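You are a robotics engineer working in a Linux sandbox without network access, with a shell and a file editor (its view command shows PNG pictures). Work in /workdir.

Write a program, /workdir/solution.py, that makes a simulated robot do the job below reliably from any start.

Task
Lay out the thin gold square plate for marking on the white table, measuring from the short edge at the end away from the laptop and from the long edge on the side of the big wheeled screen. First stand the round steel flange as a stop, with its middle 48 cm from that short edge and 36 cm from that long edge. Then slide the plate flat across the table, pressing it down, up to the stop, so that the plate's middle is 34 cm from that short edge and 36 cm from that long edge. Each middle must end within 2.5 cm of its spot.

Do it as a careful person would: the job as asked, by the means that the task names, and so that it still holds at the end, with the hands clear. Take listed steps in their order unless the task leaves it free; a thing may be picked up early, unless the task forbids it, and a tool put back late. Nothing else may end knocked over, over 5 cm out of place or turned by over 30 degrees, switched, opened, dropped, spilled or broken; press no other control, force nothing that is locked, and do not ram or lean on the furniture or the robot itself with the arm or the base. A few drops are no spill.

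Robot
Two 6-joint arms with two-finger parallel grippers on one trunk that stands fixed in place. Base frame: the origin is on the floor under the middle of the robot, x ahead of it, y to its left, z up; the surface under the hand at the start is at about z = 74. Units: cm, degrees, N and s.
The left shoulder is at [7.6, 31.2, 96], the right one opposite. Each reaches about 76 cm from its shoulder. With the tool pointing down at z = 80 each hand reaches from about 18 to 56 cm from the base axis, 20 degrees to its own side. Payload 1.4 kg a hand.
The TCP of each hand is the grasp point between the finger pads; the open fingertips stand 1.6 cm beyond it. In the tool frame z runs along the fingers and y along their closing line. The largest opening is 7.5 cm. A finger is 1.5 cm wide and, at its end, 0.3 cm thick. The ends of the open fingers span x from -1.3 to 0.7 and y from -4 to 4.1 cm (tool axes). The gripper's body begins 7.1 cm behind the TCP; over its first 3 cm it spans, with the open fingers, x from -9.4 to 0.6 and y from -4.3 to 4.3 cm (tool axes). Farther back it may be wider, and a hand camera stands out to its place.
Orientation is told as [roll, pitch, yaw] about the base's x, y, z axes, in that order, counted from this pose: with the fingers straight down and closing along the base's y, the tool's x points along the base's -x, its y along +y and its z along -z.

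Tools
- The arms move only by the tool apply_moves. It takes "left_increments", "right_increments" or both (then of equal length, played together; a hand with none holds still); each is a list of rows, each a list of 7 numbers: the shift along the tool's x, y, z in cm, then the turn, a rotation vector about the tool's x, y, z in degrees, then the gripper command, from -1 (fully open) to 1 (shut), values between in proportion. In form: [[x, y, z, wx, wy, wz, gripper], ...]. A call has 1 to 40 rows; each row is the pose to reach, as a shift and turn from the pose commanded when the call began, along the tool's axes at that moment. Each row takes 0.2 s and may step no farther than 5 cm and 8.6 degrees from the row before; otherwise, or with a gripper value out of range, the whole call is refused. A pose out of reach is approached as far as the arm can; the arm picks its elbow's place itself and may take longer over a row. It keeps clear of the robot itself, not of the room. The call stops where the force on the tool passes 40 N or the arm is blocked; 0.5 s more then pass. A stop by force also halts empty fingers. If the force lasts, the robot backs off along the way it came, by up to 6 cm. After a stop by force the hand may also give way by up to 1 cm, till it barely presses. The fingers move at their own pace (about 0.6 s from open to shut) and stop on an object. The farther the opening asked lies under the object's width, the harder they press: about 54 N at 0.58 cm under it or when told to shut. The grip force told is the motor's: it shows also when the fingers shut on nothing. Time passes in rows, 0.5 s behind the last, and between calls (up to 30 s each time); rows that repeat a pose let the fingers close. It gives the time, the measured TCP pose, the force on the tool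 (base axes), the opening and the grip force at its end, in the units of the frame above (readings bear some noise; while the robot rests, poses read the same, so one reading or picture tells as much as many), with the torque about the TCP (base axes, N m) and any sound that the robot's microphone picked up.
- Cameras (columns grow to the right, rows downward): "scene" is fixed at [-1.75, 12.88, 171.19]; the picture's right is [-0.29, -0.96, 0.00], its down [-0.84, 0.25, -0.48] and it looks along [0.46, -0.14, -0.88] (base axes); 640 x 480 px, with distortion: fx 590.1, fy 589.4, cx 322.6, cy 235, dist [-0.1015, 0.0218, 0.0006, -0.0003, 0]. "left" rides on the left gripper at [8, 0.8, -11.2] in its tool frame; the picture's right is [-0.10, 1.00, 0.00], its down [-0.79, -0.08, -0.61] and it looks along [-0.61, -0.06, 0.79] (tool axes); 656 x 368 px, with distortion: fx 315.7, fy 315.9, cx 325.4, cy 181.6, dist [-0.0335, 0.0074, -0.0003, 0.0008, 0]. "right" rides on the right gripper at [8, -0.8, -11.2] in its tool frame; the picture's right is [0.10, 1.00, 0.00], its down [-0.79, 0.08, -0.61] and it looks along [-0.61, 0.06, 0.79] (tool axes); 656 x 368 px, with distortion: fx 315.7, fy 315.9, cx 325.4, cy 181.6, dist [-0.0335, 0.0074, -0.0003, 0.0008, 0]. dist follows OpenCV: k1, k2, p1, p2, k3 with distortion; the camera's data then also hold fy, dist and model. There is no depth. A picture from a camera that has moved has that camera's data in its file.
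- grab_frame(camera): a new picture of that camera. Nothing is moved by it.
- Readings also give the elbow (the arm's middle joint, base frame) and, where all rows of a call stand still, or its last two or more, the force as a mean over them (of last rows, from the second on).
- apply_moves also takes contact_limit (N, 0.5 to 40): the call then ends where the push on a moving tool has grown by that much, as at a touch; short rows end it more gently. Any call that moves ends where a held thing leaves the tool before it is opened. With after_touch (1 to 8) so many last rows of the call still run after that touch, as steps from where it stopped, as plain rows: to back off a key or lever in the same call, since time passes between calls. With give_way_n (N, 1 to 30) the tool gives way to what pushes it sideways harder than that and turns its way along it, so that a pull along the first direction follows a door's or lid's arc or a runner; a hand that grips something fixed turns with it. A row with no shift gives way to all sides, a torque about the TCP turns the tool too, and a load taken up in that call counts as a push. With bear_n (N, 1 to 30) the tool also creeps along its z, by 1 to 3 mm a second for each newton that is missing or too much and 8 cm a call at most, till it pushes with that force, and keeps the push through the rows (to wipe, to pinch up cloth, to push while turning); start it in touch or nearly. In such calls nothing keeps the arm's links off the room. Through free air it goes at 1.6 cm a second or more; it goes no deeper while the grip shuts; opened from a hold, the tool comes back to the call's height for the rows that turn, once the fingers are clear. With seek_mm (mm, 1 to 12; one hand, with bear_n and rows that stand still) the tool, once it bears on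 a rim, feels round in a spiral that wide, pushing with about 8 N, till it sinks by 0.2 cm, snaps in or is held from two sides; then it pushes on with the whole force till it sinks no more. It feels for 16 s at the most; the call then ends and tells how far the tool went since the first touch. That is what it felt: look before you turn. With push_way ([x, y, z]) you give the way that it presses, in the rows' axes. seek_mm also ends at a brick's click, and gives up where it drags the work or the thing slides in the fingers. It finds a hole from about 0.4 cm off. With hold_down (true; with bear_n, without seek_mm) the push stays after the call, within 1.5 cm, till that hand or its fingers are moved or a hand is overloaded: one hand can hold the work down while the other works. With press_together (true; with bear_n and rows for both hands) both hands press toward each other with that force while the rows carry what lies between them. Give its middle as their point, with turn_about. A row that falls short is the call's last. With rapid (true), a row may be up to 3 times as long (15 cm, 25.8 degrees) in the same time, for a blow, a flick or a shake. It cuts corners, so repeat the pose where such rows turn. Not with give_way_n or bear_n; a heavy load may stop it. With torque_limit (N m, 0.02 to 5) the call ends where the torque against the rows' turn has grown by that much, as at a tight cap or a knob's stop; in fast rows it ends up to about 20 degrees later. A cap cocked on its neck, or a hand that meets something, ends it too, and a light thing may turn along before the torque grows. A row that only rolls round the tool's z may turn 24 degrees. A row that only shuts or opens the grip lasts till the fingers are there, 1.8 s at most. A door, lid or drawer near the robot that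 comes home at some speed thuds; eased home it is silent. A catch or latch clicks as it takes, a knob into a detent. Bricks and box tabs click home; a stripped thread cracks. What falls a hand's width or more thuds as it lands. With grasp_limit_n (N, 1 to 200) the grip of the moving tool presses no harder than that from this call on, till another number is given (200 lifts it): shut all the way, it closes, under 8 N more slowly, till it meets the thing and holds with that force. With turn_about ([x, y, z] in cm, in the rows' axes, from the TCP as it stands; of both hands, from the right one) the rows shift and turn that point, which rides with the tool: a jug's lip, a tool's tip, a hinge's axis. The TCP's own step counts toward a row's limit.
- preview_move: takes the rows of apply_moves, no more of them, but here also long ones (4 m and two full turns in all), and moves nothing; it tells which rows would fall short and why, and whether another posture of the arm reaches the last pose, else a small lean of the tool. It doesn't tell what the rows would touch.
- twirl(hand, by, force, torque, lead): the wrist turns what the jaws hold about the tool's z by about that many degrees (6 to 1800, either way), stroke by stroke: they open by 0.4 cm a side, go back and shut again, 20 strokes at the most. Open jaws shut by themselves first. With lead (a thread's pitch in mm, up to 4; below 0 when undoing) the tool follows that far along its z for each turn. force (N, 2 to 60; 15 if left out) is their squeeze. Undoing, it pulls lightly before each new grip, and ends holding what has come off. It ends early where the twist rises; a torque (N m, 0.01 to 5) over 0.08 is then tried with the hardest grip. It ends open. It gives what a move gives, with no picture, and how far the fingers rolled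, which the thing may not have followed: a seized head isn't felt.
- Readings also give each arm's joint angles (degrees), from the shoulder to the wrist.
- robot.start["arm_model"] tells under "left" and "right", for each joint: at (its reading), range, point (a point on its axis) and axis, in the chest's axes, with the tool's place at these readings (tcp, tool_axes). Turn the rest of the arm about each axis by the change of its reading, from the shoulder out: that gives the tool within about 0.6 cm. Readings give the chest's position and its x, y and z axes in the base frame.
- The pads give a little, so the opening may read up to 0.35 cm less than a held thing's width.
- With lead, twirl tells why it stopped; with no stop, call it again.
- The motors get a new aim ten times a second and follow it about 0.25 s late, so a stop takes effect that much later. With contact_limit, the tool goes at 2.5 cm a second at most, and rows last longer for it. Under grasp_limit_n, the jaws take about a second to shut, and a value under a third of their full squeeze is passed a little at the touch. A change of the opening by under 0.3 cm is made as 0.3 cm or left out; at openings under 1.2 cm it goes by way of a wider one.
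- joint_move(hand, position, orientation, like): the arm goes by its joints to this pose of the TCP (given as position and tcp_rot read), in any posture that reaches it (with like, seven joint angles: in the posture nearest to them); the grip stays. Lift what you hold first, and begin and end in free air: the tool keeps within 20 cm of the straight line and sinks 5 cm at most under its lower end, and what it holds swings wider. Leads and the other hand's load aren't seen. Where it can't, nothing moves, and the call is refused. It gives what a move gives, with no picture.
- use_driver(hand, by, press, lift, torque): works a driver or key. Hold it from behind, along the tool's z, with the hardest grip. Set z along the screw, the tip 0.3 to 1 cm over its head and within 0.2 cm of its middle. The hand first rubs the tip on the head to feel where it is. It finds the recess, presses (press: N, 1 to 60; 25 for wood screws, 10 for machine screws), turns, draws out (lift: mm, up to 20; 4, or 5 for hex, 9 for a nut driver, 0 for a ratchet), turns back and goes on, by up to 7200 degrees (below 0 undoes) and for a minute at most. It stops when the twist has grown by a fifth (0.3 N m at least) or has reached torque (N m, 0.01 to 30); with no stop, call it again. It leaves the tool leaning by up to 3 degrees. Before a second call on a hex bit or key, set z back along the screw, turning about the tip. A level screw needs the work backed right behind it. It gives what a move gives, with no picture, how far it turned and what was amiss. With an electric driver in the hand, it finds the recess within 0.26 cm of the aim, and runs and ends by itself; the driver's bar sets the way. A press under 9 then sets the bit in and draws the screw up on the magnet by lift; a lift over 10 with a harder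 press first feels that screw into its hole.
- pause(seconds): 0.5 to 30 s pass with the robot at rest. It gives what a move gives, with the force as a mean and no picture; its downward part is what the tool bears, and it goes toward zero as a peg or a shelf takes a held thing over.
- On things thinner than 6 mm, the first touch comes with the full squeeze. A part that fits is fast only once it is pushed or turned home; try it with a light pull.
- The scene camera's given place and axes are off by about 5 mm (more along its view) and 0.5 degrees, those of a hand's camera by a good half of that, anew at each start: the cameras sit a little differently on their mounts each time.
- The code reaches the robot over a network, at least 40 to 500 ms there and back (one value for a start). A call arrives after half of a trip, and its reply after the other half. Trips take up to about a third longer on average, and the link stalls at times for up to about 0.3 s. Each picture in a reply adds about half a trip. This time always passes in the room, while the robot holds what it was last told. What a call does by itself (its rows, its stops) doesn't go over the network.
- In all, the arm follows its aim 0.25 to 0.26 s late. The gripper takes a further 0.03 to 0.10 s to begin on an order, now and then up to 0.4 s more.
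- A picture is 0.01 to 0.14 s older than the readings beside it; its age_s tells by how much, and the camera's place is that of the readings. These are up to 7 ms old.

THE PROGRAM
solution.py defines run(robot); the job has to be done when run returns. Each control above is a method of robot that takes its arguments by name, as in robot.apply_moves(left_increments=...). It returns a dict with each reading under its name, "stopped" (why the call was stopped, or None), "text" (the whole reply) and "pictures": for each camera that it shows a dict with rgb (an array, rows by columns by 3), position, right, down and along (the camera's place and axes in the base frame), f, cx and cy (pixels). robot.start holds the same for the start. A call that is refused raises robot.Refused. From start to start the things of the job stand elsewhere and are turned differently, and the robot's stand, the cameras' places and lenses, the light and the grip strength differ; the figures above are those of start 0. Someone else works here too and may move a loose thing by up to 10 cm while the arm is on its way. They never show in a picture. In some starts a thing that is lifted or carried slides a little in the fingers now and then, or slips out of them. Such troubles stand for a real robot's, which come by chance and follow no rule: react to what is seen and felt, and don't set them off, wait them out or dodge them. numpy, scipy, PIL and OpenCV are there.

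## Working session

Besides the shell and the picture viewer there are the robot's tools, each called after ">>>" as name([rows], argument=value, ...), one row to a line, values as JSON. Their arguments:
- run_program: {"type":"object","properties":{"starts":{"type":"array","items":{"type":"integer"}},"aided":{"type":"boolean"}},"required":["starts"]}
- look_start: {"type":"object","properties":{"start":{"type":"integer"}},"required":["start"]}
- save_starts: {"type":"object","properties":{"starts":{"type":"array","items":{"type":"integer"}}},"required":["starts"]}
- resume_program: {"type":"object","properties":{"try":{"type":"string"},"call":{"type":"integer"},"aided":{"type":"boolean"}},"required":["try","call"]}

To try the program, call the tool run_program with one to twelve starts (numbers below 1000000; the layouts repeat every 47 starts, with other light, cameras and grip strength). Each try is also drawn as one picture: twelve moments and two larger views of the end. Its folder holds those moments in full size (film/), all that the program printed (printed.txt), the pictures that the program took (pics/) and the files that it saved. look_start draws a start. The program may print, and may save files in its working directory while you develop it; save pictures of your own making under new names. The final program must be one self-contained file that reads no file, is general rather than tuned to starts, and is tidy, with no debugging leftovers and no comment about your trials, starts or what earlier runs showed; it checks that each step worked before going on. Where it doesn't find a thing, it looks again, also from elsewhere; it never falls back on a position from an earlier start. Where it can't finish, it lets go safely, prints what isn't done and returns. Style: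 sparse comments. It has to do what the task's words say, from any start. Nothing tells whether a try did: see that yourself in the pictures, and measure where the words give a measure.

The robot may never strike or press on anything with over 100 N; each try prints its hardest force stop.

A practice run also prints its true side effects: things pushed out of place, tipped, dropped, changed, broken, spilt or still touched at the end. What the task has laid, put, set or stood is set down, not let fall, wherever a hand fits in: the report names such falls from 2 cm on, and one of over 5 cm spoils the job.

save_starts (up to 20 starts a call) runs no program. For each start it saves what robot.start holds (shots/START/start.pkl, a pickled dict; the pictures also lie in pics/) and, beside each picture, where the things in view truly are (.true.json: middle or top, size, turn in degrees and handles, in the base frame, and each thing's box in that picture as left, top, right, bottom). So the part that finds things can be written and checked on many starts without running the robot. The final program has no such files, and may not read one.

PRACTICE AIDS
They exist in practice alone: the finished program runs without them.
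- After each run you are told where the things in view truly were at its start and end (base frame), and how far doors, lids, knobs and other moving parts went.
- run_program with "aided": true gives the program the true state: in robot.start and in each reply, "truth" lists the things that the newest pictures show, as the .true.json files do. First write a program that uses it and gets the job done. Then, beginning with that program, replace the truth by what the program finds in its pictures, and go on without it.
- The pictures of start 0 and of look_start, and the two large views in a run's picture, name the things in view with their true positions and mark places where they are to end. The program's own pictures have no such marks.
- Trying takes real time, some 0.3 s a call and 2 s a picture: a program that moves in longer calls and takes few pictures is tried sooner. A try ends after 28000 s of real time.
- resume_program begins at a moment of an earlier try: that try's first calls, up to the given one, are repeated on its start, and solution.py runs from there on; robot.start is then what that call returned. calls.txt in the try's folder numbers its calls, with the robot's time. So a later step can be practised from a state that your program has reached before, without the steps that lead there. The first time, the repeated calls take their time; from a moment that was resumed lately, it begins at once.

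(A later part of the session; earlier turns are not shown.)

>>> run_program(starts=[1035,1036,1037,1038,1039,1040,1041,1042,1043,1044,1045,1046])

```text
start 1035: the program ran to its end; ended at 73 s after 45 calls; force stops 0; side effects: none; picture: runs/025_start1035/film.png
truly, at the start (base frame, cm): steel flange middle [51.8, 31.6, 76.5], turned -49.0 degrees; window table top [86.7, 25.1, 74.8], turned -158.0 degrees; build plate middle [32.5, -1.4, 75.6], turned -158.0 degrees
truly, at the end (base frame, cm): steel flange middle [60.1, 11.0, 76.5], turned -70.0 degrees; window table top [86.7, 25.1, 74.8], turned -158.0 degrees; build plate middle [47.3, 5.5, 75.6], turned -158.0 degrees
The flange is 48.2 cm from the short edge and 36.6 cm from the long edge.
The plate is 34.1 cm from the short edge and 35.1 cm from the long edge.

start 1036: the program ran to its end; ended at 69 s after 46 calls; force stops 0; side effects: none; picture: runs/025_start1036/film.png
truly, at the start (base frame, cm): steel flange middle [57.1, 26.4, 76.4], turned -168.0 degrees; window table top [91.2, 12.3, 74.7], turned -171.0 degrees; build plate middle [32.6, -1.9, 75.5], turned -171.0 degrees
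truly, at the end (base frame, cm): steel flange middle [62.1, 3.2, 76.4], turned 171.0 degrees; window table top [91.2, 12.3, 74.7], turned -171.0 degrees; build plate middle [48.2, 1.8, 75.5], turned -170.0 degrees
The flange is 47.9 cm from the short edge and 35.7 cm from the long edge.
The plate is 33.8 cm from the short edge and 35.3 cm from the long edge.

start 1037: the program ran to its end; ended at 102 s after 64 calls; force stops 0; side effects: none; picture: runs/025_start1037/film.png
truly, at the start (base frame, cm): steel flange middle [58.8, 25.7, 75.5], turned -98.0 degrees; window table top [93.7, 22.4, 73.8], turned -157.0 degrees; build plate middle [40.0, -5.2, 74.6], turned -157.0 degrees
truly, at the end (base frame, cm): steel flange middle [67.7, 7.8, 75.5], turned -114.0 degrees; window table top [93.7, 22.4, 73.8], turned -157.0 degrees; build plate middle [55.0, 2.3, 74.6], turned -157.0 degrees
The flange is 48.4 cm from the short edge and 36.7 cm from the long edge.
The plate is 34.4 cm from the short edge and 35.3 cm from the long edge.

start 1038: the program ran to its end; ended at 93 s after 58 calls; force stops 0; side effects: none; picture: runs/025_start1038/film.png
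truly, at the start (base frame, cm): steel flange middle [39.2, 18.2, 75.0], turned 103.0 degrees; window table top [89.6, 6.8, 73.3], turned -169.0 degrees; build plate middle [31.6, -9.5, 74.1], turned -169.0 degrees
truly, at the end (base frame, cm): steel flange middle [61.1, -3.3, 75.0], turned 86.0 degrees; window table top [89.6, 6.8, 73.3], turned -169.0 degrees; build plate middle [47.3, -5.3, 74.1], turned -168.0 degrees
The flange is 48.0 cm from the short edge and 35.7 cm from the long edge.
The plate is 34.0 cm from the short edge and 35.3 cm from the long edge.

start 1039: the program ran to its end; ended at 93 s after 45 calls; force stops 0; side effects: none; picture: runs/025_start1039/film.png
truly, at the start (base frame, cm): steel flange middle [44.3, 22.3, 75.4], turned 79.0 degrees; window table top [89.2, 24.5, 73.7], turned -162.0 degrees; build plate middle [33.5, 1.4, 74.5], turned -162.0 degrees
truly, at the end (base frame, cm): steel flange middle [61.9, 12.1, 75.4], turned 73.0 degrees; window table top [89.2, 24.5, 73.7], turned -162.0 degrees; build plate middle [48.7, 7.4, 74.5], turned -162.0 degrees
The flange is 48.2 cm from the short edge and 36.6 cm from the long edge.
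The plate is 34.1 cm from the short edge and 35.0 cm from the long edge.

start 1040: the program ran to its end; ended at 153 s after 96 calls; force stops 0; side effects: none; picture: runs/025_start1040/film.png
truly, at the start (base frame, cm): steel flange middle [43.2, 24.3, 75.8], turned 88.0 degrees; window table top [88.1, 17.7, 74.1], turned -160.0 degrees; build plate middle [26.3, 2.7, 74.9], turned -117.0 degrees
truly, at the end (base frame, cm): steel flange middle [61.3, 4.0, 75.8], turned 65.0 degrees; window table top [88.1, 17.7, 74.1], turned -160.0 degrees; build plate middle [48.0, -0.2, 74.9], turned -161.0 degrees
The flange is 48.2 cm from the short edge and 36.0 cm from the long edge.
The plate is 34.2 cm from the short edge and 35.2 cm from the long edge.

start 1041: the program ran to its end; ended at 71 s after 46 calls; force stops 0; side effects: none; picture: runs/025_start1041/film.png
truly, at the start (base frame, cm): steel flange middle [46.3, 33.5, 74.7], turned 174.0 degrees; window table top [85.8, 24.5, 73.0], turned -162.0 degrees; build plate middle [29.8, 2.1, 73.8], turned -162.0 degrees
truly, at the end (base frame, cm): steel flange middle [58.2, 12.0, 74.7], turned 149.0 degrees; window table top [85.8, 24.5, 73.0], turned -162.0 degrees; build plate middle [45.0, 7.6, 73.8], turned -162.0 degrees
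The flange is 47.8 cm from the short edge and 36.4 cm from the long edge.
The plate is 33.9 cm from the short edge and 35.0 cm from the long edge.

start 1042: the program ran to its end; ended at 80 s after 48 calls; force stops 0; side effects: none; picture: runs/025_start1042/film.png
truly, at the start (base frame, cm): steel flange middle [40.6, 25.4, 76.0], turned 72.0 degrees; window table top [88.3, 10.0, 74.3], turned -168.0 degrees; build plate middle [30.4, -6.9, 75.1], turned -168.0 degrees
truly, at the end (base frame, cm): steel flange middle [60.2, 0.7, 76.0], turned 49.0 degrees; window table top [88.3, 10.0, 74.3], turned -168.0 degrees; build plate middle [46.5, -2.4, 75.1], turned -168.0 degrees
The flange is 48.4 cm from the short edge and 36.7 cm from the long edge.
The plate is 34.4 cm from the short edge and 35.4 cm from the long edge.

start 1043: the program ran to its end; ended at 89 s after 46 calls; force stops 0; side effects: none; picture: runs/025_start1043/film.png
truly, at the start (base frame, cm): steel flange middle [43.8, 38.7, 76.6], turned 5.0 degrees; window table top [87.0, 33.9, 74.9], turned -157.0 degrees; build plate middle [33.3, 6.3, 75.7], turned -157.0 degrees
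truly, at the end (base frame, cm): steel flange middle [60.8, 18.5, 76.6], turned -20.0 degrees; window table top [87.0, 33.9, 74.9], turned -157.0 degrees; build plate middle [47.9, 13.4, 75.7], turned -157.0 degrees
The flange is 47.8 cm from the short edge and 36.0 cm from the long edge.
The plate is 33.9 cm from the short edge and 35.1 cm from the long edge.

start 1044: the program ran to its end; ended at 150 s after 90 calls; force stops 0; side effects: none; picture: runs/025_start1044/film.png
truly, at the start (base frame, cm): steel flange middle [46.8, 37.2, 76.2], turned 62.0 degrees; window table top [91.0, 26.7, 74.5], turned -161.0 degrees; build plate middle [29.8, 6.7, 75.3], turned 141.0 degrees
truly, at the end (base frame, cm): steel flange middle [64.0, 12.8, 76.2], turned 30.0 degrees; window table top [91.0, 26.7, 74.5], turned -161.0 degrees; build plate middle [50.6, 8.8, 75.3], turned -160.0 degrees
The flange is 47.9 cm from the short edge and 35.9 cm from the long edge.
The plate is 33.9 cm from the short edge and 35.4 cm from the long edge.

start 1045: the program ran to its end; ended at 141 s after 86 calls; force stops 0; side effects: none; picture: runs/025_start1045/film.png
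truly, at the start (base frame, cm): steel flange middle [38.6, 18.4, 75.2], turned -164.0 degrees; window table top [90.1, 9.1, 73.5], turned -168.0 degrees; build plate middle [32.1, -7.7, 74.3], turned -168.0 degrees
truly, at the end (base frame, cm): steel flange middle [61.8, -0.9, 75.2], turned 170.0 degrees; window table top [90.1, 9.1, 73.5], turned -168.0 degrees; build plate middle [47.9, -3.6, 74.3], turned -167.0 degrees
The flange has to be taken again (stopped in row 8 (right hand): the held thing left the tool; the commanded pose is now the measured one).
The flange is 48.1 cm from the short edge and 36.3 cm from the long edge.
The plate is 34.0 cm from the short edge and 35.2 cm from the long edge.

start 1046: the program ran to its end; ended at 86 s after 56 calls; force stops 0; side effects: none; picture: runs/025_start1046/film.png
truly, at the start (base frame, cm): steel flange middle [45.7, 19.9, 76.3], turned 126.0 degrees; build plate middle [38.1, -5.9, 75.4], turned -168.0 degrees
truly, at the end (base frame, cm): steel flange middle [67.6, 0.8, 76.3], turned 114.0 degrees; window table top [96.0, 11.2, 74.6], turned -168.0 degrees; build plate middle [53.9, -1.4, 75.4], turned -168.0 degrees
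The flange is 48.0 cm from the short edge and 35.8 cm from the long edge.
The plate is 34.2 cm from the short edge and 35.4 cm from the long edge.
```

```bash
cd /workdir && cat > x7.py <<'E'
import numpy as np
# start, flange xy, table xy, table yaw, plate xy, plate yaw
D=np.array([r.split() for r in '''1000 59.5 11.3 86.3 24.8 -160 46.3 6.8 -159
1001 62.8 14.0 89.2 28.6 -159 49.5 9.4 -159
1002 65.0 7.8 92.3 19.7 -163 51.7 3.4 -162
1003 60.3 -2.4 89.2 7.6 -168 46.6 -5.3 -167
1004 66.3 0.8 94.9 10.9 -168 52.4 -1.3 -168
1005 60.4 8.5 88.5 18.5 -167 46.7 5.8 -166
1006 62.0 7.4 89.2 19.6 -163 48.7 3.2 -163
1007 59.5 -2.8 88.7 6.0 -170 45.8 -5.0 -170
1008 67.7 -1.5 96.4 6.5 -171 53.9 -3.8 -171
1009 65.5 6.6 92.8 20.0 -162 51.7 3.7 -163
1010 60.8 7.0 87.9 19.1 -163 47.4 3.1 -163
1011 64.5 6.4 91.8 18.5 -163 51.1 2.3 -163
1012 64.9 10.9 91.8 25.4 -160 51.7 6.5 -159
1013 62.2 3.6 88.8 17.7 -161 48.6 0.3 -161
1014 64.1 4.2 92.6 13.9 -168 50.4 1.3 -168
1015 62.2 1.7 90.1 11.5 -167 48.6 -1.6 -167
1016 67.4 1.6 95.4 13.2 -166 53.6 -0.9 -164
1017 67.9 1.6 95.0 13.9 -163 54.5 -2.2 -163
1018 60.1 18.7 49.8 46.7 -78 61.8 4.8 -79
1019 62.4 3.2 90.5 14.1 -166 48.8 0.5 -167
1020 64.5 -0.5 93.3 7.8 -170 50.8 -3.4 -170
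1021 56.9 13.6 47.7 42.0 -80 59.1 -0.2 -81
1022 63.8 5.8 90.3 19.2 -161 50.4 1.7 -161
1023 65.2 6.5 92.3 19.1 -162 51.9 2.0 -162
1024 61.9 -3.9 91.2 5.5 -169 48.3 -6.8 -169
1025 59.3 6.3 86.7 18.0 -163 45.8 2.6 -163
1026 68.1 0.9 95.9 12.6 -164 55.1 -4.3 17
1027 61.6 -3.1 90.0 6.6 -168 47.9 -5.9 -168
1028 63.1 0.4 91.8 9.7 -170 49.2 -1.1 -170
1029 66.8 12.1 93.0 26.0 -159 53.7 7.4 -160
1030 62.6 0.4 90.5 11.0 -167 48.8 -2.1 -167
1031 69.0 -4.0 97.1 5.8 -167 55.4 -7.3 -167
1032 59.5 -1.8 88.3 7.1 -170 45.7 -4.3 -170
1033 65.1 12.6 92.3 25.6 -160 51.9 8.0 -160
1034 63.3 0.2 91.1 12.0 -165 49.5 -2.7 -165
1035 60.1 11.0 86.7 25.1 -158 47.3 5.5 -158
1036 62.1 3.2 91.2 12.3 -171 48.2 1.8 -170
1037 67.7 7.8 93.7 22.4 -157 55.0 2.3 -157
1038 61.1 -3.3 89.6 6.8 -169 47.3 -5.3 -168
1039 61.9 12.1 89.2 24.5 -162 48.7 7.4 -162
1040 61.3 4.0 88.1 17.7 -160 48.0 -0.2 -161
1041 58.2 12.0 85.8 24.5 -162 45.0 7.6 -162
1042 60.2 0.7 88.3 10.0 -168 46.5 -2.4 -168
1043 60.8 18.5 87.0 33.9 -157 47.9 13.4 -157
1044 64.0 12.8 91.0 26.7 -161 50.6 8.8 -160
1045 61.8 -0.9 90.1 9.1 -168 47.9 -3.6 -167
1046 67.6 0.8 96.0 11.2 -168 53.9 -1.4 -168'''.split('\n')],float)
r=np.exp(-1j*np.radians(D[:,5]+180));c=lambda i:D[:,i]+1j*D[:,i+1]
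F=(c(1)-c(3))*r+78+40j;P=(c(6)-c(3))*r+78+40j
Q=P-1.25j*np.exp(1j*np.radians(D[:,8]-D[:,5]))
for n,e in(('flange',abs(F-48-36j)),('plate incl. tab',abs(P-34-36j)),('gold square',abs(Q-34-36j))): print(n,len(e),'mean %.2f max %.2f at %d'%(e.mean(),e.max(),D[e.argmax(),0]))
g=(F-Q).real-14;print('gap',g.min().round(2),g.max().round(2))
E
python3 x7.py; grep -c 'taken again' runs/02[2-5]_*/printed.txt | grep -v ':0'; grep -l 'Not done' runs/02[2-5]_*/printed.txt; md5sum solution.py runs/025_start1046/solution.py
```

```text
flange 47 mean 0.54 max 1.09 at 1033
plate incl. tab 47 mean 0.65 max 1.29 at 1025
gold square 47 mean 0.79 max 1.30 at 1012
gap -0.16 0.14
runs/022_start1005/printed.txt:1
runs/023_start1012/printed.txt:1
runs/023_start1016/printed.txt:2
runs/024_start1025/printed.txt:1
runs/024_start1031/printed.txt:1
runs/024_start1034/printed.txt:1
runs/025_start1045/printed.txt:1
434c0cc8d7af44a9df68e9f5b63f4f79  solution.py
434c0cc8d7af44a9df68e9f5b63f4f79  runs/025_start1046/solution.py
```

View /workdir/runs/023_start1016/film.png

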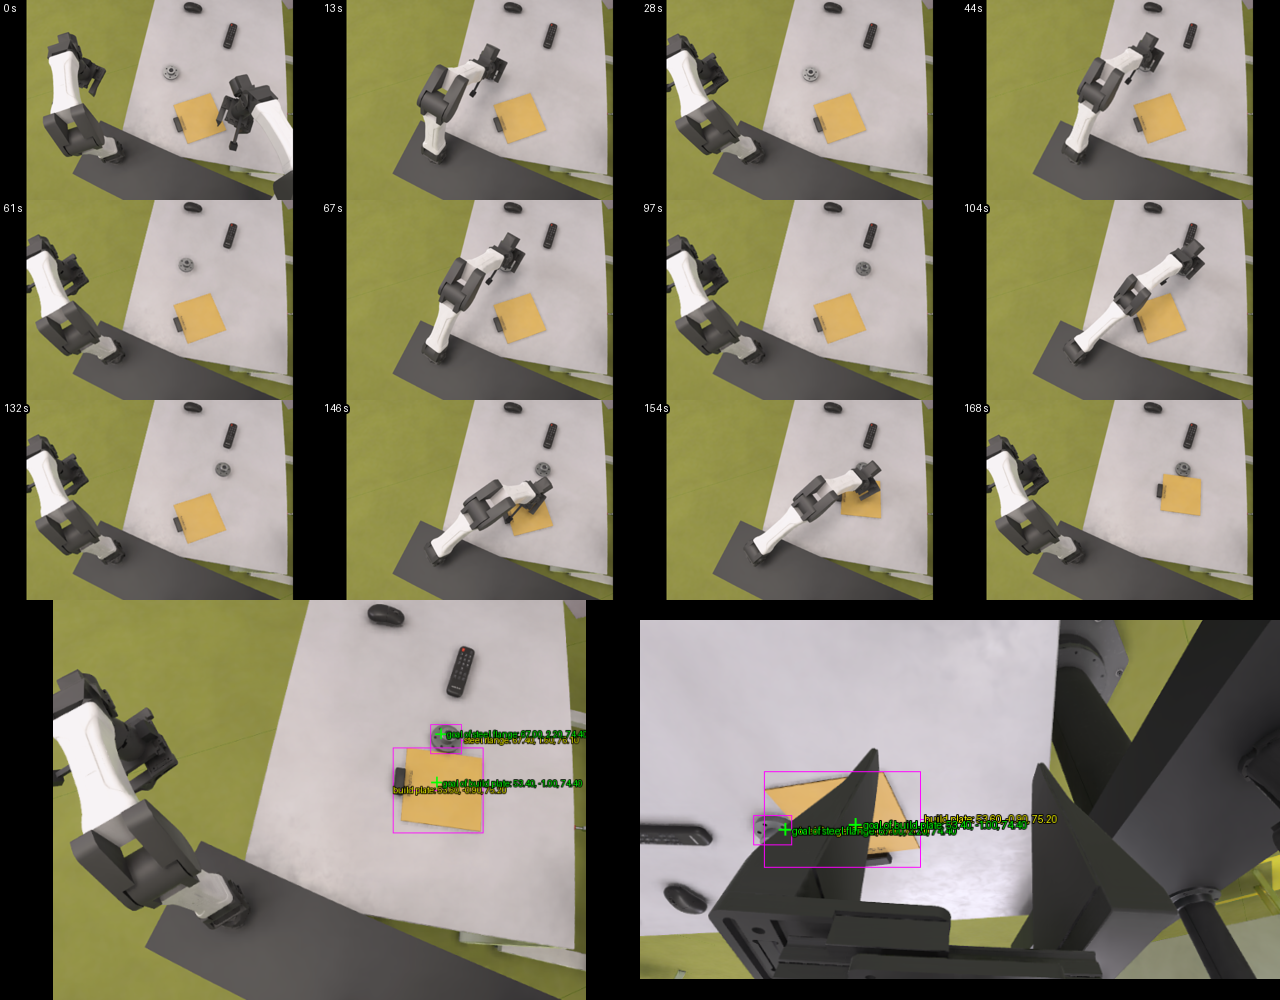

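View /workdir/runs/025_start1045/film.png

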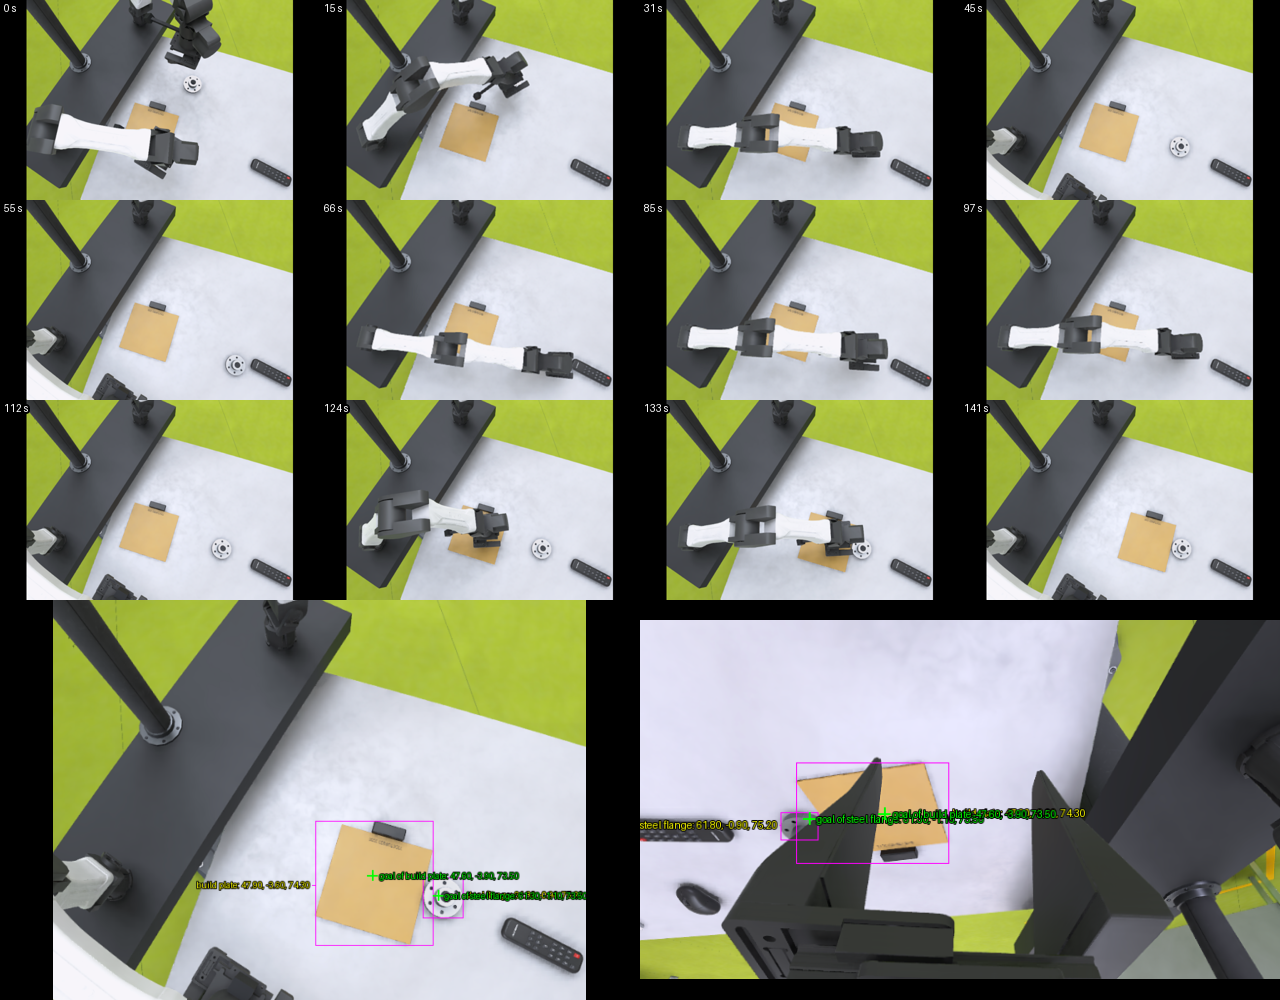

